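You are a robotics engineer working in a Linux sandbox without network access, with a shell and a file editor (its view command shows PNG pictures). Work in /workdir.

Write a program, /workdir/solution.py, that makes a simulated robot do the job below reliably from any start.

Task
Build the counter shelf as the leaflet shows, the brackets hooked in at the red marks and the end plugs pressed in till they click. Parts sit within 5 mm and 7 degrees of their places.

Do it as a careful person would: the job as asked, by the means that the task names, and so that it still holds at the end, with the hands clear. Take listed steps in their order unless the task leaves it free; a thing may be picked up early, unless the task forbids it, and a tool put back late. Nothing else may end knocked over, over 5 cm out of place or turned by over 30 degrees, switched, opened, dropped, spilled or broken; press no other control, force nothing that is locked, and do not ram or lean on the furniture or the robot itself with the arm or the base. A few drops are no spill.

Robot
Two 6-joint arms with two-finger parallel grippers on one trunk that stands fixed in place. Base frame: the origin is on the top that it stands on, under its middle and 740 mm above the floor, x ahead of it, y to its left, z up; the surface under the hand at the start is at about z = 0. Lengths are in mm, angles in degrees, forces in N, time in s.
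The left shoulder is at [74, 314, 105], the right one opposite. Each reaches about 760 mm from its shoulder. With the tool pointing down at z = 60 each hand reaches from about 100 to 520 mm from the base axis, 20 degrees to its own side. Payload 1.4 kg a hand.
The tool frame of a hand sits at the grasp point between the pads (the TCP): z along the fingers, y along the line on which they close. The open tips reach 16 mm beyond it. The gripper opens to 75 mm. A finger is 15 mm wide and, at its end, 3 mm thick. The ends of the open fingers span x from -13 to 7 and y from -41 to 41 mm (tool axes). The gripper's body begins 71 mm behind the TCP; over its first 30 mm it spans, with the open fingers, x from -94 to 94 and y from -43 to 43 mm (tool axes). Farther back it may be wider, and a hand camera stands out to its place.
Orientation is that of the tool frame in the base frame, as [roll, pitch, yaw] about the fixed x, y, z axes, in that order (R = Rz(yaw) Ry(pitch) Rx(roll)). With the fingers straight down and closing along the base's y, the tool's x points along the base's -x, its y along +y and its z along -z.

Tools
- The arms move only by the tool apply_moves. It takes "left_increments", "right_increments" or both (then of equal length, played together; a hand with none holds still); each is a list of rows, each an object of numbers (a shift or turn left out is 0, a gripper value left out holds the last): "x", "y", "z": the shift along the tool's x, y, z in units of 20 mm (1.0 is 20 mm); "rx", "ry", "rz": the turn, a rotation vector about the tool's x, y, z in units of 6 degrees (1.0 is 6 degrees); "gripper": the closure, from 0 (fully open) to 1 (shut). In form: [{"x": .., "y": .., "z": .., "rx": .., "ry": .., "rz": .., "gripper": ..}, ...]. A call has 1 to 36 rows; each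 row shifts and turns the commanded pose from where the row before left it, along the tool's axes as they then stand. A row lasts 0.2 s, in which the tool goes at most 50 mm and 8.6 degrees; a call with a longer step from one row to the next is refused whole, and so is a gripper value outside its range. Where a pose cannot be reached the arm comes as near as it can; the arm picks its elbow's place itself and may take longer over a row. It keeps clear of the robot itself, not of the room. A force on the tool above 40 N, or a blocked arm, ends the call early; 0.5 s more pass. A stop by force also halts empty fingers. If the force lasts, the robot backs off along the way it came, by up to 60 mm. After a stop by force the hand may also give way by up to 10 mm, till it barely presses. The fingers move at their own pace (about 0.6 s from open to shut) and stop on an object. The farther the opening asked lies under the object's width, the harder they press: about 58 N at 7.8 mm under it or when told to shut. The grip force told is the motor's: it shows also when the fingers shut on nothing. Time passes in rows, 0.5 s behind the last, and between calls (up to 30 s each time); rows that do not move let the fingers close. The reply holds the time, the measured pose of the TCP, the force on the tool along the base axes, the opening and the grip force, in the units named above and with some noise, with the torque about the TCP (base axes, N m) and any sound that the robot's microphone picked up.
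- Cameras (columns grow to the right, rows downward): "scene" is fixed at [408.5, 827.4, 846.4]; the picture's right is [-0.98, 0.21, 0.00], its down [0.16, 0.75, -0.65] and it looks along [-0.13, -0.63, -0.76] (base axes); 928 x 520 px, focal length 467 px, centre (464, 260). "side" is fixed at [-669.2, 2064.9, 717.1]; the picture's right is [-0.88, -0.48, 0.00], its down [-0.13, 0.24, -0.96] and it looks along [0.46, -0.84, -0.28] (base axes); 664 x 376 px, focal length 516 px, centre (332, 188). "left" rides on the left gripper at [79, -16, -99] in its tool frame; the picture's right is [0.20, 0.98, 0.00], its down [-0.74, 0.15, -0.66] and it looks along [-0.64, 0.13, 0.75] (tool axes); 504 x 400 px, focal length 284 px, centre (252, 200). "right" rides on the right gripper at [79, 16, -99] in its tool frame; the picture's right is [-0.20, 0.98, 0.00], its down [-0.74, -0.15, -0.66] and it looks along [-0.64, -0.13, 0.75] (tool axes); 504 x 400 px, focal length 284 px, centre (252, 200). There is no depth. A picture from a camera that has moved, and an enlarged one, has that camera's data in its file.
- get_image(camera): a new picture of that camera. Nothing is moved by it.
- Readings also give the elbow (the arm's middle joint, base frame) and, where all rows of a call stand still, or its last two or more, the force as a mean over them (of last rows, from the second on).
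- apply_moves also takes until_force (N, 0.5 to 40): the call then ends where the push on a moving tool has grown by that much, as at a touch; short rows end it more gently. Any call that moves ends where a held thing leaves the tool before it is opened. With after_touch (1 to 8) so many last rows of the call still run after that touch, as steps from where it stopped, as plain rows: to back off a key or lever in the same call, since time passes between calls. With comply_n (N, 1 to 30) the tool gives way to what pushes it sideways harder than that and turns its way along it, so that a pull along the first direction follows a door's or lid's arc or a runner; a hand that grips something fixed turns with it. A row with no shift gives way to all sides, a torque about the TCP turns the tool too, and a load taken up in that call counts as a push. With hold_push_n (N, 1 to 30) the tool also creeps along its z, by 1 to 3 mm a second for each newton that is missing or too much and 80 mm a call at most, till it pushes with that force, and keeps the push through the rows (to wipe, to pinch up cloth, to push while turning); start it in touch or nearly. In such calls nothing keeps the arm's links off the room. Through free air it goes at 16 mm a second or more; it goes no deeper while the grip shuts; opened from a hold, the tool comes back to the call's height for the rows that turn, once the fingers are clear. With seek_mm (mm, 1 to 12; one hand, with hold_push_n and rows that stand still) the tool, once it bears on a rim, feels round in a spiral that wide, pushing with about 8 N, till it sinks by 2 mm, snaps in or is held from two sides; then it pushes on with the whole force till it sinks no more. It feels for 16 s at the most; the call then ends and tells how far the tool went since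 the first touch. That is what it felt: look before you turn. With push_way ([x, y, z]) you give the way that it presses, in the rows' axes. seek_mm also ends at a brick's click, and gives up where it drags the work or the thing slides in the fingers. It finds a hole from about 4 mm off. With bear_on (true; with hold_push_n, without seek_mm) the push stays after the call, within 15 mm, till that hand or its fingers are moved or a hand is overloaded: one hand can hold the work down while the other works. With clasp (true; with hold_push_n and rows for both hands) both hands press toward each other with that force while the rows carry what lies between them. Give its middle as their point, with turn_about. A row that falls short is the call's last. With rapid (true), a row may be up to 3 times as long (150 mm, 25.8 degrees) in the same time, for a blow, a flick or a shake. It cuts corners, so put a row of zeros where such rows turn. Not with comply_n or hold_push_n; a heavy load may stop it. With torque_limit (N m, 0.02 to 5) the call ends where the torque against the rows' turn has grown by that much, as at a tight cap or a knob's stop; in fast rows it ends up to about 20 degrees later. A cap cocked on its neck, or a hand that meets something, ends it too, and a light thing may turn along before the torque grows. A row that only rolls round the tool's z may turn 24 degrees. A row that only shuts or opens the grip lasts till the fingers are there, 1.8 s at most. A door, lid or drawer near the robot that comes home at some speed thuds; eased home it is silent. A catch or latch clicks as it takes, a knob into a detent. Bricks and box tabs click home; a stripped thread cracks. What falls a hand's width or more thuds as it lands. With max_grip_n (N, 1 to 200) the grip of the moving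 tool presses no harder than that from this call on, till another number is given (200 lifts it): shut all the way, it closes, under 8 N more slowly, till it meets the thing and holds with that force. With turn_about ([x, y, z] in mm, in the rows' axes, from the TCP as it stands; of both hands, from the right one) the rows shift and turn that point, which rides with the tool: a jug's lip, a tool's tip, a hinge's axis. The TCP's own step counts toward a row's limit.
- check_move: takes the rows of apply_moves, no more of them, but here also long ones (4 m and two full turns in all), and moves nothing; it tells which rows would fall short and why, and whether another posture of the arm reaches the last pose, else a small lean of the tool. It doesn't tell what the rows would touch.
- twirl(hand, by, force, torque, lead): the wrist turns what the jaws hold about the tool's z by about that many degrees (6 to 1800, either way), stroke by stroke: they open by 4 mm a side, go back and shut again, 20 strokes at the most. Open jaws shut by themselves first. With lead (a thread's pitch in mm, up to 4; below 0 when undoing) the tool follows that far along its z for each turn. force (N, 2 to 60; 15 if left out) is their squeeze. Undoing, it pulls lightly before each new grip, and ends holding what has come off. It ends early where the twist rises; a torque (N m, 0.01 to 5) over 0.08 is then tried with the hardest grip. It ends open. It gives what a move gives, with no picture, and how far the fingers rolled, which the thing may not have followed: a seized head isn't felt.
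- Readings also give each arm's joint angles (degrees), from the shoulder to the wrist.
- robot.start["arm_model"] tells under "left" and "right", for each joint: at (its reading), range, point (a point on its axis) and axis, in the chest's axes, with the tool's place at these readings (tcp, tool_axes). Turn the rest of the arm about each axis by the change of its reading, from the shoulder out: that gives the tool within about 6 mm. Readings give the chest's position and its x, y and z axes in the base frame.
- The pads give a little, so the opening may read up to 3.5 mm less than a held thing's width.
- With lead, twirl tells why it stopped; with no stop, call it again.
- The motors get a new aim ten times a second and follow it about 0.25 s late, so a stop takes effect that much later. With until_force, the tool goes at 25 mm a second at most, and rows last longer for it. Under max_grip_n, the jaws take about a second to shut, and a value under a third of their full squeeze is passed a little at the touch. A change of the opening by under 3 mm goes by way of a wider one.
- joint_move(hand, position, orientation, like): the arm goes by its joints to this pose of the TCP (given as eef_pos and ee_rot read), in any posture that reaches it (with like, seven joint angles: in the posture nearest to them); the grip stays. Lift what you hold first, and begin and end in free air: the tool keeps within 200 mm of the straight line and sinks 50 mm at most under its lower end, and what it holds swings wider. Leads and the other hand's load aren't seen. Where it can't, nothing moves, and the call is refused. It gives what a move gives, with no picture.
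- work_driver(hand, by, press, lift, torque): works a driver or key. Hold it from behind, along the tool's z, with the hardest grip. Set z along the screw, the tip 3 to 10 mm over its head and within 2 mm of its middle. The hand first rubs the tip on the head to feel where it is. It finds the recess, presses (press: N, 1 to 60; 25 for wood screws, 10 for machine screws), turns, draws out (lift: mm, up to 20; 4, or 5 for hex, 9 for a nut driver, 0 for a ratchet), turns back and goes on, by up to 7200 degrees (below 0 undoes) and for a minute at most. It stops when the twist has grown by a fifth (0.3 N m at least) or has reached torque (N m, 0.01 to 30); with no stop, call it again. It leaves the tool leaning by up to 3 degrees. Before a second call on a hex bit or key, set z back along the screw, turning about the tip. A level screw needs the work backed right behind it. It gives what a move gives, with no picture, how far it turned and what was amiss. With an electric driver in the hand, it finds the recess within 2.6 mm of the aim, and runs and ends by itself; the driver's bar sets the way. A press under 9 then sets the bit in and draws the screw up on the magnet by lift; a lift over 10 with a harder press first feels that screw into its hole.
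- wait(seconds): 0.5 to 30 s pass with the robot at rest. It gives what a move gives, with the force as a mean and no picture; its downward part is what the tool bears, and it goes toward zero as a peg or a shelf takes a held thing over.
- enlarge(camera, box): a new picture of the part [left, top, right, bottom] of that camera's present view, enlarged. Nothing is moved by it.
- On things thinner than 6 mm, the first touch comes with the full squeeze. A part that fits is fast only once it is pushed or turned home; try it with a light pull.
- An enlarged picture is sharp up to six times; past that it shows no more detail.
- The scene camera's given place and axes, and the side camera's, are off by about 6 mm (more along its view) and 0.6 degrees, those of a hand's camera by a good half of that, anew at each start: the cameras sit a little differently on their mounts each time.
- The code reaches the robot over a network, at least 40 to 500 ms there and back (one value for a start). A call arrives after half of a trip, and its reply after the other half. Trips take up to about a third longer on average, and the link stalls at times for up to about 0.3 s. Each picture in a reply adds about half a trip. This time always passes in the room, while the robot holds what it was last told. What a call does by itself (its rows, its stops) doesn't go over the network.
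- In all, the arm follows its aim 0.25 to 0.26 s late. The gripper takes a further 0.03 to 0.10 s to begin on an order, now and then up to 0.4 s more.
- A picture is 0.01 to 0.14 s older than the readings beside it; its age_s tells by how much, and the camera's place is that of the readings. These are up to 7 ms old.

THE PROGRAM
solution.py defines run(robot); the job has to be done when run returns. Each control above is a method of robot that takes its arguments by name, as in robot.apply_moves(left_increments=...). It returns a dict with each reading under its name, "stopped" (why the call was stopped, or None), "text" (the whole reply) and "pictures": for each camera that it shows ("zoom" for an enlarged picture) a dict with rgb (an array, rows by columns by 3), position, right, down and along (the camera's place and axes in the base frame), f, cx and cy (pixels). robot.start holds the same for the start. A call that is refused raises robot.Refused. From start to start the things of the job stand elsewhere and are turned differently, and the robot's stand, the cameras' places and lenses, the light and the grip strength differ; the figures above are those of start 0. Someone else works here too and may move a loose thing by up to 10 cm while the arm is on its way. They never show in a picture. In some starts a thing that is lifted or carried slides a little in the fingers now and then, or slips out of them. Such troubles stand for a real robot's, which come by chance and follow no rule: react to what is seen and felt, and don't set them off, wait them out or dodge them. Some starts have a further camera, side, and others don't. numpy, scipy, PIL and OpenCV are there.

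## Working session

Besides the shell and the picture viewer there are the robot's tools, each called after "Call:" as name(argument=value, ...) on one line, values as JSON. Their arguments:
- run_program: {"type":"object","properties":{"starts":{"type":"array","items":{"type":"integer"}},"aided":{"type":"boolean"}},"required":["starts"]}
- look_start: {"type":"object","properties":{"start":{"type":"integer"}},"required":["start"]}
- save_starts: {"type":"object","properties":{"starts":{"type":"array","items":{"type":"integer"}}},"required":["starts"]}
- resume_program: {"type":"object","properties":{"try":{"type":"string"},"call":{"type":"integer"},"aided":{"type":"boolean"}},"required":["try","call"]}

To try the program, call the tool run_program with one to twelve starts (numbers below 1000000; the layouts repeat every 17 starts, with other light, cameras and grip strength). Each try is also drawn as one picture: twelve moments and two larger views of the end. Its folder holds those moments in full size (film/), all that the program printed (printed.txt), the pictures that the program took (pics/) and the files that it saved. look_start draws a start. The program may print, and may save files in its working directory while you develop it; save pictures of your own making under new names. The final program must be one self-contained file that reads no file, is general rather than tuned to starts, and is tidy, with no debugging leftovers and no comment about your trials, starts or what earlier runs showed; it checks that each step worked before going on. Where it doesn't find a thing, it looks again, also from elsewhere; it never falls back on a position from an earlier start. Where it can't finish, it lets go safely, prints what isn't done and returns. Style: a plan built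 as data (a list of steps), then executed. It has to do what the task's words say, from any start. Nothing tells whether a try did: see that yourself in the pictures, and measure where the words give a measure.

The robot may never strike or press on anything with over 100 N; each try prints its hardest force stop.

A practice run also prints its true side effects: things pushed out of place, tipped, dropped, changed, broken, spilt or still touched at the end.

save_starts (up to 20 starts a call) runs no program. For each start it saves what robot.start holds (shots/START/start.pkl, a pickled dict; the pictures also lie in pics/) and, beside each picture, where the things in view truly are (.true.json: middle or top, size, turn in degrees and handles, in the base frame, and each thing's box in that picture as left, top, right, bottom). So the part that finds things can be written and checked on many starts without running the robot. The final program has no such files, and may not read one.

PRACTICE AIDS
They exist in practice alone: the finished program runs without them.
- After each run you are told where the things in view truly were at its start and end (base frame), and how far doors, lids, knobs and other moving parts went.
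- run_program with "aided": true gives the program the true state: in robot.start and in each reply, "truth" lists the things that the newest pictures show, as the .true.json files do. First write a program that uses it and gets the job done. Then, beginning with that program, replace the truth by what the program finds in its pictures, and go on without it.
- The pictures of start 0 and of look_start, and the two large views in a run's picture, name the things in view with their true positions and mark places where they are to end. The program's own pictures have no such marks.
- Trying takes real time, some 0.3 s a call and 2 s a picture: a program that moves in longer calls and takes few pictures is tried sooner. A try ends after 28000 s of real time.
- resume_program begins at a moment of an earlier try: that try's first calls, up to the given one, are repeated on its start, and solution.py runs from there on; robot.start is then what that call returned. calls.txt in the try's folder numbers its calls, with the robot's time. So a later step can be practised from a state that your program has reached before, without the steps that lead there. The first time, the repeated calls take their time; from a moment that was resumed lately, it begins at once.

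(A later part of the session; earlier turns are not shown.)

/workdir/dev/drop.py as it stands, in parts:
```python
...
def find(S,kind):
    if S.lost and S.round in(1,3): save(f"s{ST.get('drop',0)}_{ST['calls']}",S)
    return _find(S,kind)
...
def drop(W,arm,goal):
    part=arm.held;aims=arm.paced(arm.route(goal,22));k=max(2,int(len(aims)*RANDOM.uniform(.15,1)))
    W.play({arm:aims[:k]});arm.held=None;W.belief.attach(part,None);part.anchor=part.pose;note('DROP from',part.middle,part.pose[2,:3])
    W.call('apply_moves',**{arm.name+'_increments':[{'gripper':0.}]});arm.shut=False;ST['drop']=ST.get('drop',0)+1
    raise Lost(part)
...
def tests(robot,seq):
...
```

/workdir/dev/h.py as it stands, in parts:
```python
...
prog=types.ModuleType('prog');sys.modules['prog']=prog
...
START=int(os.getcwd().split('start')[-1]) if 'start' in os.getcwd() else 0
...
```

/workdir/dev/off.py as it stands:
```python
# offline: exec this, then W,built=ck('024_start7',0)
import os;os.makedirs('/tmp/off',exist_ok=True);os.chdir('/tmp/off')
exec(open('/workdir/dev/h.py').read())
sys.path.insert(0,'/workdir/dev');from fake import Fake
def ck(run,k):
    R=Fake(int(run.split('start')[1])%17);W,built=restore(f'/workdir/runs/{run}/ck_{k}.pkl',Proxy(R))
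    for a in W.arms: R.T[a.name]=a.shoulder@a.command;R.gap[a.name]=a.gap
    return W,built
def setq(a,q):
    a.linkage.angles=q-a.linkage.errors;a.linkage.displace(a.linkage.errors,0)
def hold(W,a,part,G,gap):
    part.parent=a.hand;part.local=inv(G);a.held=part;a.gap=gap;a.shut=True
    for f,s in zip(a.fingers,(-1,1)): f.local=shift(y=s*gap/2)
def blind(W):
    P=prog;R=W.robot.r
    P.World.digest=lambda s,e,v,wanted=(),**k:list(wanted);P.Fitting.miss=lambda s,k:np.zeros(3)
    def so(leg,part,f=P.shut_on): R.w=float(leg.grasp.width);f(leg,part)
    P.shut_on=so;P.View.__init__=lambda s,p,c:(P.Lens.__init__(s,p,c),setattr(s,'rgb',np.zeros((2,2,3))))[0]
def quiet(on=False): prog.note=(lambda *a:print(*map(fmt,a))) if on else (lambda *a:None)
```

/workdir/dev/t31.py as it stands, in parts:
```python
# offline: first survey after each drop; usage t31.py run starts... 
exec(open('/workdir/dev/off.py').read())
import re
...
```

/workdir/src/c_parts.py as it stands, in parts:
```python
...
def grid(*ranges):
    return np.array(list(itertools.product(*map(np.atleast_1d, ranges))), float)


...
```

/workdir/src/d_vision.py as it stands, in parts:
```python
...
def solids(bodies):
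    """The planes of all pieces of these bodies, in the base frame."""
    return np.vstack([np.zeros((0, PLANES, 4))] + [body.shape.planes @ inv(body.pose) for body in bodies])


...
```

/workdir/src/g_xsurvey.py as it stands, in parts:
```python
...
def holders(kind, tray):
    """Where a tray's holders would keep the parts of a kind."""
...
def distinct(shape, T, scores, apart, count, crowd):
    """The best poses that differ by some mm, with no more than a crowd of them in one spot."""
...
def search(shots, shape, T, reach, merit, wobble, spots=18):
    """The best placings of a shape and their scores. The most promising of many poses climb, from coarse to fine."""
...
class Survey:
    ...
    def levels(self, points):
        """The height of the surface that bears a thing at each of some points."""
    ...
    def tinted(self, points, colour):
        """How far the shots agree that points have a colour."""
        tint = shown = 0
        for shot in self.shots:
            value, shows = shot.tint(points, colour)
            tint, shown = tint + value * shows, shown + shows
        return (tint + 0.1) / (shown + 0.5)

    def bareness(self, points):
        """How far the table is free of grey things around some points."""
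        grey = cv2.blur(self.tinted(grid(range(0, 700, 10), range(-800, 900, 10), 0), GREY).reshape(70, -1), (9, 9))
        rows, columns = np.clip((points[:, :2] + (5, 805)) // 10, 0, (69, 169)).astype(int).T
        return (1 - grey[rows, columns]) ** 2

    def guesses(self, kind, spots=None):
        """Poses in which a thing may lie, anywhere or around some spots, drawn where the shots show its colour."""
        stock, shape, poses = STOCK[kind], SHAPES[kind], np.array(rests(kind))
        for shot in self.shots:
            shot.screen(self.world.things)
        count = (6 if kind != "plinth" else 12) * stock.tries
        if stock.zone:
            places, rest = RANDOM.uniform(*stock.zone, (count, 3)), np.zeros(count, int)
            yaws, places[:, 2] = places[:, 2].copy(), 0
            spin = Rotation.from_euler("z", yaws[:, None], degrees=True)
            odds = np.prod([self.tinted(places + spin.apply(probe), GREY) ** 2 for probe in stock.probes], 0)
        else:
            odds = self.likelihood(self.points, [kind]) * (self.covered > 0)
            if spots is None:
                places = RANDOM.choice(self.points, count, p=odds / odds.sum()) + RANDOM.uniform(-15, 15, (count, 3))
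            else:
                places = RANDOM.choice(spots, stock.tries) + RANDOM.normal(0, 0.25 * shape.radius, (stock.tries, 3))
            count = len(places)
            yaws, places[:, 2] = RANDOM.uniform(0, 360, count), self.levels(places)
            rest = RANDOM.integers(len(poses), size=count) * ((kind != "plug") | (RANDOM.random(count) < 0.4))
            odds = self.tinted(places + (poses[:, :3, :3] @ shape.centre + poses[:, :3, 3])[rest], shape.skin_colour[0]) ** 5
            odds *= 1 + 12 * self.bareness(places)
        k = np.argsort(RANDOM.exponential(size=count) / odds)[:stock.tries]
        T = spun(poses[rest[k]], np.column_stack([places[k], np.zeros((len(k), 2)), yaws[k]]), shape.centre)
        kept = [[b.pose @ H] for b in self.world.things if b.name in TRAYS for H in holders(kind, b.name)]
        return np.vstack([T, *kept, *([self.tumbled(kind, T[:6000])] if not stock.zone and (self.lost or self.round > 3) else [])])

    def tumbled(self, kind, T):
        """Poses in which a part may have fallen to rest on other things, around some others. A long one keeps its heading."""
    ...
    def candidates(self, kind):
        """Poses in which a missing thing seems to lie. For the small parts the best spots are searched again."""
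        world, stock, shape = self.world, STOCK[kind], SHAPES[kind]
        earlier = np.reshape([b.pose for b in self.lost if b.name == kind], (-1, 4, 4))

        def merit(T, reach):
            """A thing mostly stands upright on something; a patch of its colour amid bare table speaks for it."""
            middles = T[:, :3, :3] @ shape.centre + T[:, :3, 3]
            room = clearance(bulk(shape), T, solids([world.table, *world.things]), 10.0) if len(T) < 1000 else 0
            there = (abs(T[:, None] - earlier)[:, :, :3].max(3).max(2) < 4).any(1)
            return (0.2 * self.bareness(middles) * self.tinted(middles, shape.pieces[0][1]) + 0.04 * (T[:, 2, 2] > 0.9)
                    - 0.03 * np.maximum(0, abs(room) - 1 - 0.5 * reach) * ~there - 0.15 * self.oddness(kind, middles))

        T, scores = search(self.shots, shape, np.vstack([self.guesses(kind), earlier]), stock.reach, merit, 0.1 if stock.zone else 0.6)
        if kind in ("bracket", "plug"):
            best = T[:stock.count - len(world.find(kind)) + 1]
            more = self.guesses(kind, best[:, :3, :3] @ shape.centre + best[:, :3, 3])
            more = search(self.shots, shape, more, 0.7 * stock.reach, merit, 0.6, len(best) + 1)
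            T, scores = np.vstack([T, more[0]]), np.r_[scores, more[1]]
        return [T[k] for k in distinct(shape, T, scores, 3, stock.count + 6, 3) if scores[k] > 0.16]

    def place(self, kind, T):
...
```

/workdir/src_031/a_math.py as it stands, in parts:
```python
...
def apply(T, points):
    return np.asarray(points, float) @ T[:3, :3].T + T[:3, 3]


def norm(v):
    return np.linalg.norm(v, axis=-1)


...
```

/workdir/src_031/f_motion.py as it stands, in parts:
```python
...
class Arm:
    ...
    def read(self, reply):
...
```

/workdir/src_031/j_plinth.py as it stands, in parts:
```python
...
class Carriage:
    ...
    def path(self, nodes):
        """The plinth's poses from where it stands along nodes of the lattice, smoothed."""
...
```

```bash
cd /workdir; cat > /tmp/e6.py <<'E'
import sys;sys.path.insert(0,'/workdir/dev');from rp import rep
rep('g_x','''        """How far the table is free of grey things around some points."""
        grey = cv2.blur(self.tinted(grid(range(0, 700, 10), range(-800, 900, 10), 0), GREY).reshape(70, -1), (9, 9))
        rows, columns = np.clip((points[:, :2] + (5, 805)) // 10, 0, (69, 169)).astype(int).T
        return (1 - grey[rows, columns]) ** 2
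''','''        """How far some points have bare wood around them, from 0 to 1."""
        ground = grid(range(0, 700, 10), range(-800, 900, 10), 0)
        ground[:, 2] = self.levels(ground)
        wood = cv2.blur(self.tinted(ground, WOOD).reshape(70, -1), (9, 9))
        rows, columns = np.clip((points[:, :2] + (5, 805)) // 10, 0, (69, 169)).astype(int).T
        return np.clip((wood[rows, columns] - 0.18) / 0.25, 0, 1)
''','odds *= 1 + 12 * self.bareness(places)','odds *= 1 + 6 * self.bareness(places)',
'''            return (0.2 * self.bareness(middles) * self.tinted(middles, shape.pieces[0][1]) + 0.04''','''            return ((0.12 + 0.07 * self.bareness(middles)) * self.tinted(middles, shape.pieces[0][1]) + 0.04''',
'''        kept = [[b.pose @ H] for b in self.world.things if b.name in TRAYS for H in holders(kind, b.name)]
        return np.vstack([T, *kept, *([self.tumbled(kind, T[:6000])] if not stock.zone and (self.lost or self.round > 3) else [])])
''','''        return np.vstack([T, self.tumbled(kind, T[:6000])]) if not stock.zone and (self.lost or self.round > 3) else T
''',
'''        return [T[k] for k in distinct(shape, T, scores, 3, stock.count + 6, 3) if scores[k] > 0.16]
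''','''        stowed = [b.pose @ H for b in world.things if b.name in TRAYS for H in holders(kind, b.name)]
        stowed = [H for H in stowed if all(norm(b.middle - apply(H, shape.centre)) > 30 for b in world.find(kind))]
        return [T[k] for k in distinct(shape, T, scores, 3, stock.count + 6, 3) if scores[k] > 0.16] + stowed
''',
'''        T, scores = search(self.shots, shape, np.vstack([self.guesses(kind), earlier]),''','''        T, scores = search(self.shots, shape, np.vstack([self.guesses(kind), earlier, *stowed]),''',
'''        stowed = [b.pose @ H for b in world.things if b.name in TRAYS for H in holders(kind, b.name)]
        stowed = [H for H in stowed if all(norm(b.middle - apply(H, shape.centre)) > 30 for b in world.find(kind))]
        return [T[k] for k in distinct(shape, T, scores, 3, stock.count + 6, 3) if scores[k] > 0.16] + stowed
''','''        vacant = [H for H in stowed if all(norm(b.middle - apply(H, shape.centre)) > 30 for b in world.find(kind))]
        return [T[k] for k in distinct(shape, T, scores, 3, stock.count + 6, 3) if scores[k] > 0.16] + vacant
''','earlier, *stowed])','earlier, stowed])',
'''        earlier = np.reshape([b.pose for b in self.lost if b.name == kind], (-1, 4, 4))
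''','''        earlier = np.reshape([b.pose for b in self.lost if b.name == kind], (-1, 4, 4))
        stowed = np.reshape([b.pose @ H for b in world.things if b.name in TRAYS for H in holders(kind, b.name)], (-1, 4, 4))
''')
E
python3 /tmp/e6.py; sed -i "s/    if S.lost and S.round in(1,3): save/    if (S.round in(1,3) if S.lost else S.round in(2,5,9)) and ST.get('sv')!=ST['calls']: ST['sv']=ST['calls'];save/" dev/drop.py; cat > solution.py <<'E'
exec(open('/workdir/dev/drop.py').read())
prog.SETBACKS=7;ST['cap']=1250
B,K,P,R,U='board','bracket','plug','rail','upright'
def main(robot):
    L=START%17
    if L in(5,6): tests(robot,[(K,0)]+[(U,1),(R,1),(P,1)]*3)
    elif L in(0,2,9): tests(robot,[(B,1)]*9)
    elif L in(4,3): tests(robot,[(U,1),(U,1),(R,1),(R,1),(P,1),(P,1),(U,1)])
    else: tests(robot,[(P,1),(P,1),(R,1),(R,1),(U,1),(U,1),(P,1),(P,1)])
E
export OMP_NUM_THREADS=1; python3 dev/t31.py 031 1:s1:s6 9:s3 14:s2:s4 2>&1 | cut -c1-170; rm -f runs/0[12]*/o/*.jpg; df -h /workdir | tail -1
```

```text
1: s1_120 bracket r 1 true 180 | 2mm/t176/0.60/2 9mm/t17/0.54/1 9mm/t20/0.47/1 | near 2mm/t176/0.60/2  5s
1: s6_527 bracket r 1 true 63 | 1mm/t62/0.74/2 100mm/t89/0.69/3 100mm/t90/0.63/2 | near 1mm/t62/0.74/2 FOUND 8s
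/workdir/dev/t31.py:29: RuntimeWarning: invalid value encountered in arccos
  d=lambda w:f'{norm(w[2]-tr[0]):.0f}mm/t{np.degrees(np.arccos(w[3][2])):.0f}/{w[5]:.2f}/{w[6]}'
1: s6_535 bracket r 3 true 63 | 1mm/t62/0.74/3 98mm/t90/0.62/4 98mm/t90/0.62/4 | near 1mm/t62/0.74/3 FOUND 12s
9: s3_480 board r 1 true 19 | 10mm/t24/0.64/3 212mm/t3/0.42/2 60mm/t156/0.40/1 | near 10mm/t24/0.64/3 FOUND 6s
9: s3_488 board r 3 true 19 | 4mm/t19/0.87/4 61mm/t19/0.53/3 119mm/t1/0.47/2 | near 4mm/t19/0.87/4 FOUND 9s
14 s2_217 plug r 1 true 65 | 6mm/t67/0.74/2 5mm/t67/0.73/2 6mm/t66/0.71/2 | near 6mm/t67/0.74/2 FOUND 6s
14 s4_427 rail r 1 true 90 | 5mm/t89/0.82/3 103mm/t69/0.47/1 33mm/t2/0.33/0 | near 5mm/t89/0.82/3 FOUND 3s
/dev/vda        252G   12G   70G  15% /
```

```bash
cd /workdir; cat > /tmp/e7.py <<'E'
import sys;sys.path.insert(0,'/workdir/dev');from rp import rep
rep('g_x','''        taken = []
''','''        taken, floors = [], solids([b for b in world.things if b.name in FIXTURES[:3]])
        floors[..., 3] -= 20 * (floors[..., 2] < -0.9)
''','''            others = solids([b for b in world.things + taken if b.name != "leaflet"])
''','''            others = np.vstack([floors, solids([b for b in world.things + taken if b.name not in FIXTURES])])
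''')
E
python3 /tmp/e7.py; export OMP_NUM_THREADS=1; python3 dev/t31.py 031 1:s6_527 14:s4 2>&1 | cut -c1-170
```

```text
1: s6_527 bracket r 1 true 63 | 1mm/t62/0.74/2 101mm/t90/0.71/3 4mm/t89/0.60/3 | near 1mm/t62/0.74/2 FOUND 8s
14 s4_427 rail r 1 true 90 | 5mm/t89/0.81/3 56mm/t8/0.42/1 33mm/t3/0.33/0 | near 5mm/t89/0.81/3 FOUND 3s
```

Call:
run_program(starts=[22,23,17,19,26,21,20,31,25], aided=true)

```text
start 22: the program ran to its end; ended at 1254 s after 529 calls; force stops 0; side effects: none; picture: runs/032_start22/film.png
truly, at the start (base frame, mm): shelf plinth middle [250.0, 97.0, 35.0], turned 79.0 degrees; slotted upright middle [382.0, 336.0, 28.0], turned -92.0 degrees; hook bracket middle [315.0, 391.0, 35.0], turned -92.0 degrees; hook bracket middle [581.0, 406.0, 13.0], turned -177.0 degrees; shelf board middle [387.0, 495.0, 56.0], turned 178.0 degrees; front rail middle [405.0, 438.0, 24.0], turned -2.0 degrees; slotted upright middle [381.0, -190.0, 28.0], turned -90.0 degrees; hook bracket middle [313.0, -243.0, 35.0], turned -90.0 degrees; hook bracket middle [586.0, -236.0, 7.0], turned 7.0 degrees; shelf board middle [381.0, -350.0, 56.0], turned 0.0 degrees; front rail middle [401.0, -293.0, 24.0], turned 0.0 degrees; end plug middle [250.0, 447.0, 20.0], turned -92.0 degrees; end plug middle [353.0, -413.0, 12.0], turned 166.0 degrees; shelf parts tray middle [381.0, -268.0, 21.0], turned -90.0 degrees; shelf parts tray middle [384.0, 414.0, 21.0], turned -92.0 degrees; counter shelf leaflet middle [511.0, 70.0, 133.0], turned -90.0 degrees
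truly, at the end (base frame, mm): shelf plinth middle [250.0, 97.0, 35.0], turned 79.0 degrees; slotted upright middle [382.0, 336.0, 28.0], turned -92.0 degrees; hook bracket middle [315.0, 391.0, 35.0], turned -92.0 degrees; hook bracket middle [581.0, 406.0, 13.0], turned -177.0 degrees; shelf board middle [387.0, 495.0, 56.0], turned 178.0 degrees; front rail middle [382.0, 65.0, 6.0], turned 85.0 degrees; slotted upright middle [331.0, 582.0, 10.0], turned -106.0 degrees; hook bracket middle [313.0, -243.0, 35.0], turned -90.0 degrees; hook bracket middle [132.0, -153.0, 7.0], turned -123.0 degrees; shelf board middle [381.0, -350.0, 56.0], turned 0.0 degrees; front rail middle [401.0, -293.0, 24.0], turned 0.0 degrees; end plug middle [316.0, 466.0, 21.0], turned -174.0 degrees; end plug middle [353.0, -413.0, 12.0], turned 166.0 degrees; shelf parts tray middle [384.0, 414.0, 21.0], turned -92.0 degrees; shelf parts tray middle [381.0, -268.0, 21.0], turned -90.0 degrees; counter shelf leaflet middle [516.0, 72.0, 133.0], turned -89.0 degrees

start 23: the program ran to its end; ended at 1252 s after 624 calls; force stops 0; side effects: none; picture: runs/032_start23/film.png
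truly, at the start (base frame, mm): shelf plinth middle [273.0, 39.0, 35.0], turned 102.0 degrees; slotted upright middle [381.0, 330.0, 28.0], turned -90.0 degrees; hook bracket middle [313.0, 383.0, 35.0], turned -90.0 degrees; hook bracket middle [603.0, 403.0, 7.0], turned 4.0 degrees; shelf board middle [381.0, 490.0, 56.0], turned 180.0 degrees; front rail middle [401.0, 433.0, 24.0], turned 0.0 degrees; slotted upright middle [381.0, -190.0, 28.0], turned -90.0 degrees; hook bracket middle [313.0, -243.0, 35.0], turned -90.0 degrees; hook bracket middle [468.0, -243.0, 35.0], turned -90.0 degrees; shelf board middle [381.0, -350.0, 56.0], turned 0.0 degrees; front rail middle [467.0, -417.0, 6.0], turned -173.0 degrees; end plug middle [322.0, 540.0, 12.0], turned 69.0 degrees; end plug middle [264.0, -310.0, 20.0], turned 142.0 degrees; shelf parts tray middle [381.0, -268.0, 21.0], turned -90.0 degrees; shelf parts tray middle [381.0, 408.0, 21.0], turned -90.0 degrees; counter shelf leaflet middle [508.0, 73.0, 133.0], turned -90.0 degrees
truly, at the end (base frame, mm): shelf plinth middle [273.0, 39.0, 35.0], turned 102.0 degrees; slotted upright middle [235.0, 597.0, 10.0], turned -99.0 degrees; hook bracket middle [313.0, 383.0, 35.0], turned -90.0 degrees; hook bracket middle [177.0, -76.0, 7.0], turned 76.0 degrees; shelf board middle [381.0, 490.0, 56.0], turned -180.0 degrees; front rail middle [400.0, 433.0, 24.0], turned 0.0 degrees; slotted upright middle [381.0, -190.0, 28.0], turned -90.0 degrees; hook bracket middle [313.0, -243.0, 35.0], turned -90.0 degrees; hook bracket middle [468.0, -243.0, 35.0], turned -90.0 degrees; shelf board middle [381.0, -350.0, 56.0], turned 0.0 degrees; front rail middle [350.0, 223.0, 16.0], turned 127.0 degrees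; end plug middle [322.0, 540.0, 12.0], turned 69.0 degrees; end plug middle [264.0, -310.0, 20.0], turned 142.0 degrees; shelf parts tray middle [381.0, 408.0, 21.0], turned -90.0 degrees; shelf parts tray middle [381.0, -268.0, 21.0], turned -90.0 degrees; teal t-shirt middle [161.0, -669.0, 44.0], its own corners (two of the hem, then the upper outer ends) [[173.0, -738.0, 1.0], [169.0, -528.0, 9.0], [222.0, -615.0, 1.0], [212.0, -654.0, 1.0]], the middle of its top edge [234.0, -599.0, 1.0], 14% lying open

start 17: the program ran to its end; ended at 1255 s after 580 calls; force stops 0; side effects: cs board is still touched; picture: runs/032_start17/film.png
truly, at the start (base frame, mm): shelf plinth middle [273.0, 176.0, 35.0], turned -91.0 degrees; slotted upright middle [381.0, 430.0, 28.0], turned -90.0 degrees; hook bracket middle [313.0, 483.0, 35.0], turned -90.0 degrees; hook bracket middle [468.0, 483.0, 35.0], turned -90.0 degrees; shelf board middle [381.0, 589.0, 56.0], turned -180.0 degrees; front rail middle [344.0, 556.0, 14.0], turned -177.0 degrees; slotted upright middle [378.0, -95.0, 28.0], turned -89.0 degrees; hook bracket middle [310.0, -148.0, 35.0], turned -89.0 degrees; hook bracket middle [465.0, -147.0, 35.0], turned -89.0 degrees; shelf board middle [377.0, -254.0, 56.0], turned 0.0 degrees; front rail middle [399.0, -197.0, 24.0], turned 1.0 degrees; end plug middle [115.0, 515.0, 12.0], turned -132.0 degrees; end plug middle [81.0, -97.0, 12.0], turned 3.0 degrees; shelf parts tray middle [379.0, -173.0, 21.0], turned -89.0 degrees; shelf parts tray middle [381.0, 508.0, 21.0], turned -90.0 degrees; teal t-shirt middle [161.0, -569.0, 44.0], its own corners (two of the hem, then the upper outer ends) [[173.0, -638.0, 1.0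], [169.0, -428.0, 9.0], [222.0, -515.0, 1.0], [212.0, -554.0, 1.0]], the middle of its top edge [234.0, -499.0, 1.0], 14% lying open
truly, at the end (base frame, mm): shelf plinth middle [273.0, 176.0, 35.0], turned -91.0 degrees; slotted upright middle [381.0, 437.0, 28.0], turned -87.0 degrees; hook bracket middle [313.0, 483.0, 35.0], turned -90.0 degrees; hook bracket middle [468.0, 483.0, 35.0], turned -90.0 degrees; shelf board middle [309.0, 65.0, 276.0], turned 88.0 degrees; front rail middle [344.0, 556.0, 14.0], turned -177.0 degrees; slotted upright middle [382.0, -126.0, 28.0], turned -87.0 degrees; hook bracket middle [324.0, -182.0, 21.0], turned -88.0 degrees; hook bracket middle [483.0, -175.0, 21.0], turned -86.0 degrees; shelf board middle [428.0, -88.0, 38.0], turned 14.0 degrees; front rail middle [407.0, -228.0, 24.0], turned 3.0 degrees; end plug middle [115.0, 515.0, 12.0], turned -132.0 degrees; end plug middle [81.0, -97.0, 12.0], turned 3.0 degrees; counter shelf leaflet middle [520.0, 173.0, 133.0], turned -90.0 degrees; shelf parts tray middle [381.0, 508.0, 21.0], turned -90.0 degrees; shelf parts tray middle [386.0, -204.0, 21.0], turned -87.0 degrees
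/workdir/src/g_xsurvey.py:145: RuntimeWarning: divide by zero encountered in divide
  du, dv = (way[j] - p[j] / p[2] * way[2] for j in (0, 1))

start 19: the program ran to its end; ended at 1267 s after 618 calls; force stops 0; side effects: cs board was dropped, not set down; cs board was dropped, not set down; picture: runs/032_start19/film.png
truly, at the start (base frame, mm): shelf plinth middle [241.0, 71.0, 35.0], turned -70.0 degrees; slotted upright middle [381.0, 330.0, 28.0], turned -90.0 degrees; hook bracket middle [313.0, 383.0, 35.0], turned -90.0 degrees; hook bracket middle [468.0, 383.0, 35.0], turned -90.0 degrees; shelf board middle [381.0, 490.0, 56.0], turned -180.0 degrees; front rail middle [401.0, 433.0, 24.0], turned 0.0 degrees; slotted upright middle [381.0, -190.0, 28.0], turned -90.0 degrees; hook bracket middle [303.0, -238.0, 33.0], turned 74.0 degrees; hook bracket middle [484.0, -243.0, 21.0], turned 90.0 degrees; shelf board middle [381.0, -350.0, 56.0], turned 0.0 degrees; front rail middle [401.0, -293.0, 24.0], turned 0.0 degrees; end plug middle [297.0, 581.0, 12.0], turned 74.0 degrees; end plug middle [104.0, -189.0, 12.0], turned -43.0 degrees; shelf parts tray middle [381.0, -268.0, 21.0], turned -90.0 degrees; shelf parts tray middle [381.0, 408.0, 21.0], turned -90.0 degrees; counter shelf leaflet middle [511.0, 70.0, 133.0], turned -90.0 degrees
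truly, at the end (base frame, mm): shelf plinth middle [239.0, 71.0, 35.0], turned -71.0 degrees; slotted upright middle [381.0, 331.0, 28.0], turned -90.0 degrees; hook bracket middle [313.0, 383.0, 35.0], turned -90.0 degrees; hook bracket middle [468.0, 383.0, 35.0], turned -90.0 degrees; shelf board middle [473.0, 179.0, 83.0], turned -86.0 degrees; front rail middle [401.0, 433.0, 24.0], turned 0.0 degrees; slotted upright middle [381.0, -192.0, 28.0], turned -90.0 degrees; hook bracket middle [303.0, -241.0, 33.0], turned 75.0 degrees; hook bracket middle [484.0, -244.0, 21.0], turned 90.0 degrees; shelf board middle [413.0, 13.0, 26.0], turned -85.0 degrees; front rail middle [405.0, -295.0, 24.0], turned 0.0 degrees; end plug middle [297.0, 581.0, 12.0], turned 74.0 degrees; end plug middle [104.0, -189.0, 12.0], turned -43.0 degrees; shelf parts tray middle [381.0, -270.0, 21.0], turned -90.0 degrees; shelf parts tray middle [381.0, 408.0, 21.0], turned -90.0 degrees; teal t-shirt middle [161.0, -669.0, 44.0], its own corners (two of the hem, then the upper outer ends) [[173.0, -738.0, 1.0], [169.0, -528.0, 9.0], [222.0, -615.0, 1.0], [212.0, -654.0, 1.0]], the middle of its top edge [234.0, -599.0, 1.0], 14% lying open

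start 26: the program ran to its end; ended at 1251 s after 635 calls; force stops 0; side effects: cs board was dropped, not set down; cs board was dropped, not set down; picture: runs/032_start26/film.png
truly, at the start (base frame, mm): shelf plinth middle [294.0, 151.0, 35.0], turned -91.0 degrees; slotted upright middle [381.0, 380.0, 28.0], turned -90.0 degrees; hook bracket middle [313.0, 433.0, 35.0], turned -90.0 degrees; hook bracket middle [468.0, 433.0, 35.0], turned -90.0 degrees; shelf board middle [381.0, 540.0, 56.0], turned -180.0 degrees; front rail middle [401.0, 483.0, 24.0], turned 0.0 degrees; slotted upright middle [381.0, -140.0, 28.0], turned -90.0 degrees; hook bracket middle [313.0, -193.0, 35.0], turned -90.0 degrees; hook bracket middle [468.0, -193.0, 35.0], turned -90.0 degrees; shelf board middle [381.0, -300.0, 56.0], turned 0.0 degrees; front rail middle [378.0, -384.0, 6.0], turned -161.0 degrees; end plug middle [238.0, 584.0, 12.0], turned -25.0 degrees; end plug middle [148.0, -229.0, 12.0], turned -107.0 degrees; shelf parts tray middle [381.0, -218.0, 21.0], turned -90.0 degrees; shelf parts tray middle [381.0, 458.0, 21.0], turned -90.0 degrees; teal t-shirt middle [161.0, -619.0, 44.0], its own corners (two of the hem, then the upper outer ends) [[173.0, -688.0, 1.0], [169.0, -478.0, 9.0], [222.0, -565.0, 1.0], [212.0, -604.0, 1.0]], the middle of its top edge [234.0, -549.0, 1.0], 14% lying open
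truly, at the end (base frame, mm): shelf plinth middle [294.0, 151.0, 35.0], turned -91.0 degrees; slotted upright middle [380.0, 388.0, 28.0], turned -86.0 degrees; hook bracket middle [313.0, 433.0, 35.0], turned -90.0 degrees; hook bracket middle [468.0, 433.0, 35.0], turned -90.0 degrees; shelf board middle [282.0, 36.0, 26.0], turned -94.0 degrees; front rail middle [401.0, 483.0, 24.0], turned 0.0 degrees; slotted upright middle [381.0, -142.0, 28.0], turned -89.0 degrees; hook bracket middle [313.0, -195.0, 35.0], turned -90.0 degrees; hook bracket middle [470.0, -195.0, 35.0], turned -88.0 degrees; shelf board middle [418.0, 151.0, 45.0], turned 90.0 degrees; front rail middle [378.0, -384.0, 6.0], turned -161.0 degrees; end plug middle [238.0, 584.0, 12.0], turned -25.0 degrees; end plug middle [148.0, -229.0, 12.0], turned -107.0 degrees; shelf parts tray middle [381.0, 458.0, 21.0], turned -90.0 degrees; teal t-shirt middle [161.0, -619.0, 44.0], its own corners (two of the hem, then the upper outer ends) [[173.0, -688.0, 1.0], [169.0, -478.0, 9.0], [222.0, -565.0, 1.0], [212.0, -604.0, 1.0]], the middle of its top edge [234.0, -549.0, 1.0], 14% lying open; shelf parts tray middle [381.0, -219.0, 21.0], turned -90.0 degrees
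/workdir/src/g_xsurvey.py:145: RuntimeWarning: divide by zero encountered in divide
  du, dv = (way[j] - p[j] / p[2] * way[2] for j in (0, 1))

start 21: the program ran to its end; ended at 1254 s after 557 calls; force stops 0; side effects: none; picture: runs/032_start21/film.png
truly, at the start (base frame, mm): shelf plinth middle [274.0, 193.0, 35.0], turned -103.0 degrees; slotted upright middle [381.0, 430.0, 28.0], turned -90.0 degrees; hook bracket middle [313.0, 483.0, 35.0], turned -90.0 degrees; hook bracket middle [468.0, 483.0, 35.0], turned -90.0 degrees; shelf board middle [381.0, 590.0, 56.0], turned -180.0 degrees; front rail middle [401.0, 533.0, 24.0], turned 0.0 degrees; slotted upright middle [385.0, -108.0, 28.0], turned -91.0 degrees; hook bracket middle [317.0, -160.0, 35.0], turned -91.0 degrees; hook bracket middle [472.0, -161.0, 35.0], turned -91.0 degrees; shelf board middle [384.0, -267.0, 56.0], turned -1.0 degrees; front rail middle [404.0, -211.0, 24.0], turned -1.0 degrees; end plug middle [286.0, 638.0, 12.0], turned -104.0 degrees; end plug middle [140.0, -259.0, 12.0], turned -69.0 degrees; shelf parts tray middle [385.0, -186.0, 21.0], turned -91.0 degrees; shelf parts tray middle [381.0, 508.0, 21.0], turned -90.0 degrees; teal t-shirt middle [161.0, -569.0, 44.0], its own corners (two of the hem, then the upper outer ends) [[173.0, -638.0, 1.0], [169.0, -428.0, 9.0], [222.0, -515.0, 1.0], [212.0, -554.0, 1.0]], the middle of its top edge [234.0, -499.0, 1.0], 14% lying open
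truly, at the end (base frame, mm): shelf plinth middle [274.0, 193.0, 35.0], turned -103.0 degrees; slotted upright middle [187.0, -12.0, 26.0], turned -103.0 degrees; hook bracket middle [313.0, 483.0, 35.0], turned -90.0 degrees; hook bracket middle [468.0, 483.0, 35.0], turned -90.0 degrees; shelf board middle [381.0, 589.0, 56.0], turned -180.0 degrees; front rail middle [501.0, 386.0, 20.0], turned -13.0 degrees; slotted upright middle [385.0, -107.0, 28.0], turned -91.0 degrees; hook bracket middle [316.0, -158.0, 35.0], turned -93.0 degrees; hook bracket middle [472.0, -161.0, 35.0], turned -91.0 degrees; shelf board middle [385.0, -267.0, 56.0], turned 0.0 degrees; front rail middle [404.0, -211.0, 24.0], turned -1.0 degrees; end plug middle [286.0, 638.0, 12.0], turned -104.0 degrees; end plug middle [140.0, -259.0, 12.0], turned -69.0 degrees; shelf parts tray middle [384.0, -185.0, 21.0], turned -91.0 degrees; shelf parts tray middle [381.0, 508.0, 21.0], turned -90.0 degrees; counter shelf leaflet middle [521.0, 169.0, 133.0], turned -93.0 degrees

start 20: the program ran to its end; ended at 1252 s after 609 calls; force stops 0; side effects: cs rail is still touched; picture: runs/032_start20/film.png
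truly, at the start (base frame, mm): shelf plinth middle [303.0, 22.0, 35.0], turned -93.0 degrees; slotted upright middle [381.0, 280.0, 28.0], turned -90.0 degrees; hook bracket middle [313.0, 333.0, 35.0], turned -90.0 degrees; hook bracket middle [468.0, 333.0, 35.0], turned -90.0 degrees; shelf board middle [381.0, 440.0, 56.0], turned -180.0 degrees; front rail middle [401.0, 383.0, 24.0], turned 0.0 degrees; slotted upright middle [386.0, -245.0, 28.0], turned -92.0 degrees; hook bracket middle [316.0, -296.0, 35.0], turned -92.0 degrees; hook bracket middle [449.0, -288.0, 32.0], turned 82.0 degrees; shelf board middle [380.0, -405.0, 56.0], turned -2.0 degrees; front rail middle [354.0, -467.0, 6.0], turned 171.0 degrees; end plug middle [246.0, 387.0, 20.0], turned -90.0 degrees; end plug middle [276.0, -335.0, 20.0], turned -22.0 degrees; shelf parts tray middle [383.0, -323.0, 21.0], turned -92.0 degrees; shelf parts tray middle [381.0, 358.0, 21.0], turned -90.0 degrees; counter shelf leaflet middle [511.0, 20.0, 133.0], turned -90.0 degrees
truly, at the end (base frame, mm): shelf plinth middle [303.0, 22.0, 35.0], turned -93.0 degrees; slotted upright middle [246.0, -179.0, 13.0], turned 81.0 degrees; hook bracket middle [313.0, 333.0, 35.0], turned -90.0 degrees; hook bracket middle [468.0, 333.0, 35.0], turned -90.0 degrees; shelf board middle [381.0, 440.0, 56.0], turned 180.0 degrees; front rail middle [401.0, 383.0, 24.0], turned 0.0 degrees; slotted upright middle [504.0, -367.0, 28.0], turned -87.0 degrees; hook bracket middle [316.0, -296.0, 35.0], turned -92.0 degrees; hook bracket middle [429.0, -244.0, 21.0], turned 48.0 degrees; shelf board middle [379.0, -405.0, 56.0], turned -2.0 degrees; front rail middle [131.0, -59.0, 85.0], turned -101.0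 degrees; end plug middle [246.0, 387.0, 20.0], turned -90.0 degrees; end plug middle [276.0, -335.0, 20.0], turned -22.0 degrees; counter shelf leaflet middle [525.0, 18.0, 133.0], turned -94.0 degrees; shelf parts tray middle [383.0, -323.0, 21.0], turned -92.0 degrees

start 31: the program ran to its end; ended at 1251 s after 430 calls; force stops 0; side effects: none; picture: runs/032_start31/film.png
truly, at the start (base frame, mm): shelf plinth middle [220.0, 30.0, 35.0], turned -74.0 degrees; slotted upright middle [383.0, 293.0, 28.0], turned -90.0 degrees; hook bracket middle [315.0, 346.0, 35.0], turned -90.0 degrees; hook bracket middle [470.0, 346.0, 35.0], turned -90.0 degrees; shelf board middle [382.0, 453.0, 56.0], turned -180.0 degrees; front rail middle [403.0, 396.0, 24.0], turned 0.0 degrees; slotted upright middle [381.0, -240.0, 28.0], turned -90.0 degrees; hook bracket middle [313.0, -293.0, 35.0], turned -90.0 degrees; hook bracket middle [468.0, -279.0, 36.0], turned 84.0 degrees; shelf board middle [381.0, -400.0, 56.0], turned 0.0 degrees; front rail middle [401.0, -343.0, 24.0], turned 0.0 degrees; end plug middle [170.0, 444.0, 12.0], turned -86.0 degrees; end plug middle [289.0, -448.0, 12.0], turned 20.0 degrees; shelf parts tray middle [381.0, -318.0, 21.0], turned -90.0 degrees; shelf parts tray middle [383.0, 371.0, 21.0], turned -90.0 degrees; counter shelf leaflet middle [511.0, 20.0, 133.0], turned -90.0 degrees
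truly, at the end (base frame, mm): shelf plinth middle [220.0, 30.0, 35.0], turned -74.0 degrees; slotted upright middle [383.0, 293.0, 28.0], turned -90.0 degrees; hook bracket middle [315.0, 346.0, 35.0], turned -90.0 degrees; hook bracket middle [470.0, 346.0, 35.0], turned -90.0 degrees; shelf board middle [382.0, 453.0, 56.0], turned -180.0 degrees; front rail middle [403.0, 396.0, 24.0], turned 0.0 degrees; slotted upright middle [381.0, -240.0, 28.0], turned -90.0 degrees; hook bracket middle [313.0, -293.0, 35.0], turned -90.0 degrees; hook bracket middle [468.0, -279.0, 36.0], turned 84.0 degrees; shelf board middle [381.0, -400.0, 56.0], turned 0.0 degrees; front rail middle [401.0, -343.0, 24.0], turned 0.0 degrees; end plug middle [380.0, 322.0, 20.0], turned 18.0 degrees; shelf parts tray middle [383.0, 371.0, 21.0], turned -90.0 degrees; shelf parts tray middle [381.0, -318.0, 21.0], turned -90.0 degrees; counter shelf leaflet middle [511.0, 20.0, 133.0], turned -90.0 degrees

start 25: the program ran to its end; ended at 1257 s after 545 calls; force stops 0; side effects: none; picture: runs/032_start25/film.png
truly, at the start (base frame, mm): shelf plinth middle [280.0, 79.0, 35.0], turned -85.0 degrees; slotted upright middle [381.0, 330.0, 28.0], turned -90.0 degrees; hook bracket middle [346.0, 461.0, 21.0], turned 89.0 degrees; hook bracket middle [468.0, 383.0, 35.0], turned -90.0 degrees; shelf board middle [381.0, 490.0, 56.0], turned -180.0 degrees; front rail middle [441.0, 586.0, 6.0], turned 18.0 degrees; slotted upright middle [385.0, -203.0, 28.0], turned -99.0 degrees; hook bracket middle [309.0, -244.0, 35.0], turned -99.0 degrees; hook bracket middle [462.0, -269.0, 35.0], turned -99.0 degrees; shelf board middle [358.0, -360.0, 56.0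], turned -9.0 degrees; front rail middle [387.0, -308.0, 24.0], turned -9.0 degrees; end plug middle [203.0, 539.0, 12.0], turned -135.0 degrees; end plug middle [264.0, -387.0, 14.0], turned 66.0 degrees; shelf parts tray middle [372.0, -280.0, 21.0], turned -99.0 degrees; shelf parts tray middle [381.0, 408.0, 21.0], turned -90.0 degrees; counter shelf leaflet middle [511.0, 70.0, 133.0], turned -90.0 degrees
truly, at the end (base frame, mm): shelf plinth middle [280.0, 79.0, 35.0], turned -85.0 degrees; slotted upright middle [299.0, 295.0, 31.0], turned -142.0 degrees; hook bracket middle [346.0, 461.0, 21.0], turned 89.0 degrees; hook bracket middle [468.0, 383.0, 35.0], turned -90.0 degrees; shelf board middle [381.0, 489.0, 56.0], turned 180.0 degrees; front rail middle [210.0, 586.0, 6.0], turned 8.0 degrees; slotted upright middle [385.0, -203.0, 28.0], turned -99.0 degrees; hook bracket middle [309.0, -244.0, 35.0], turned -99.0 degrees; hook bracket middle [462.0, -269.0, 35.0], turned -99.0 degrees; shelf board middle [358.0, -360.0, 56.0], turned -9.0 degrees; front rail middle [387.0, -308.0, 24.0], turned -9.0 degrees; end plug middle [203.0, 539.0, 12.0], turned -135.0 degrees; end plug middle [264.0, -387.0, 14.0], turned 66.0 degrees; counter shelf leaflet middle [513.0, 67.0, 133.0], turned -91.0 degrees; shelf parts tray middle [381.0, 408.0, 21.0], turned -90.0 degrees; shelf parts tray middle [372.0, -280.0, 21.0], turned -99.0 degrees
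```

```bash
cd /workdir; ls; ls runs | tail -20; wc -l src/*.py
```

```text
dev
pics
runs
shots
solution.py
src
src_026
src_030
src_031
start0
tab.py
v
030_start114
030_start116
031_start0
031_start1
031_start14
031_start2
031_start4
031_start5
031_start6
031_start7
031_start9
032_start17
032_start19
032_start20
032_start21
032_start22
032_start23
032_start25
032_start26
032_start31
   118 src/a_math.py
   109 src/b_shapes.py
   119 src/c_parts.py
   444 src/d_vision.py
   187 src/e_arm.py
   344 src/f_motion.py
   246 src/g_world.py
   560 src/g_xsurvey.py
   338 src/h_grasps.py
   356 src/i_skills.py
   166 src/j_plinth.py
   174 src/k_plan.py
  3161 total
```

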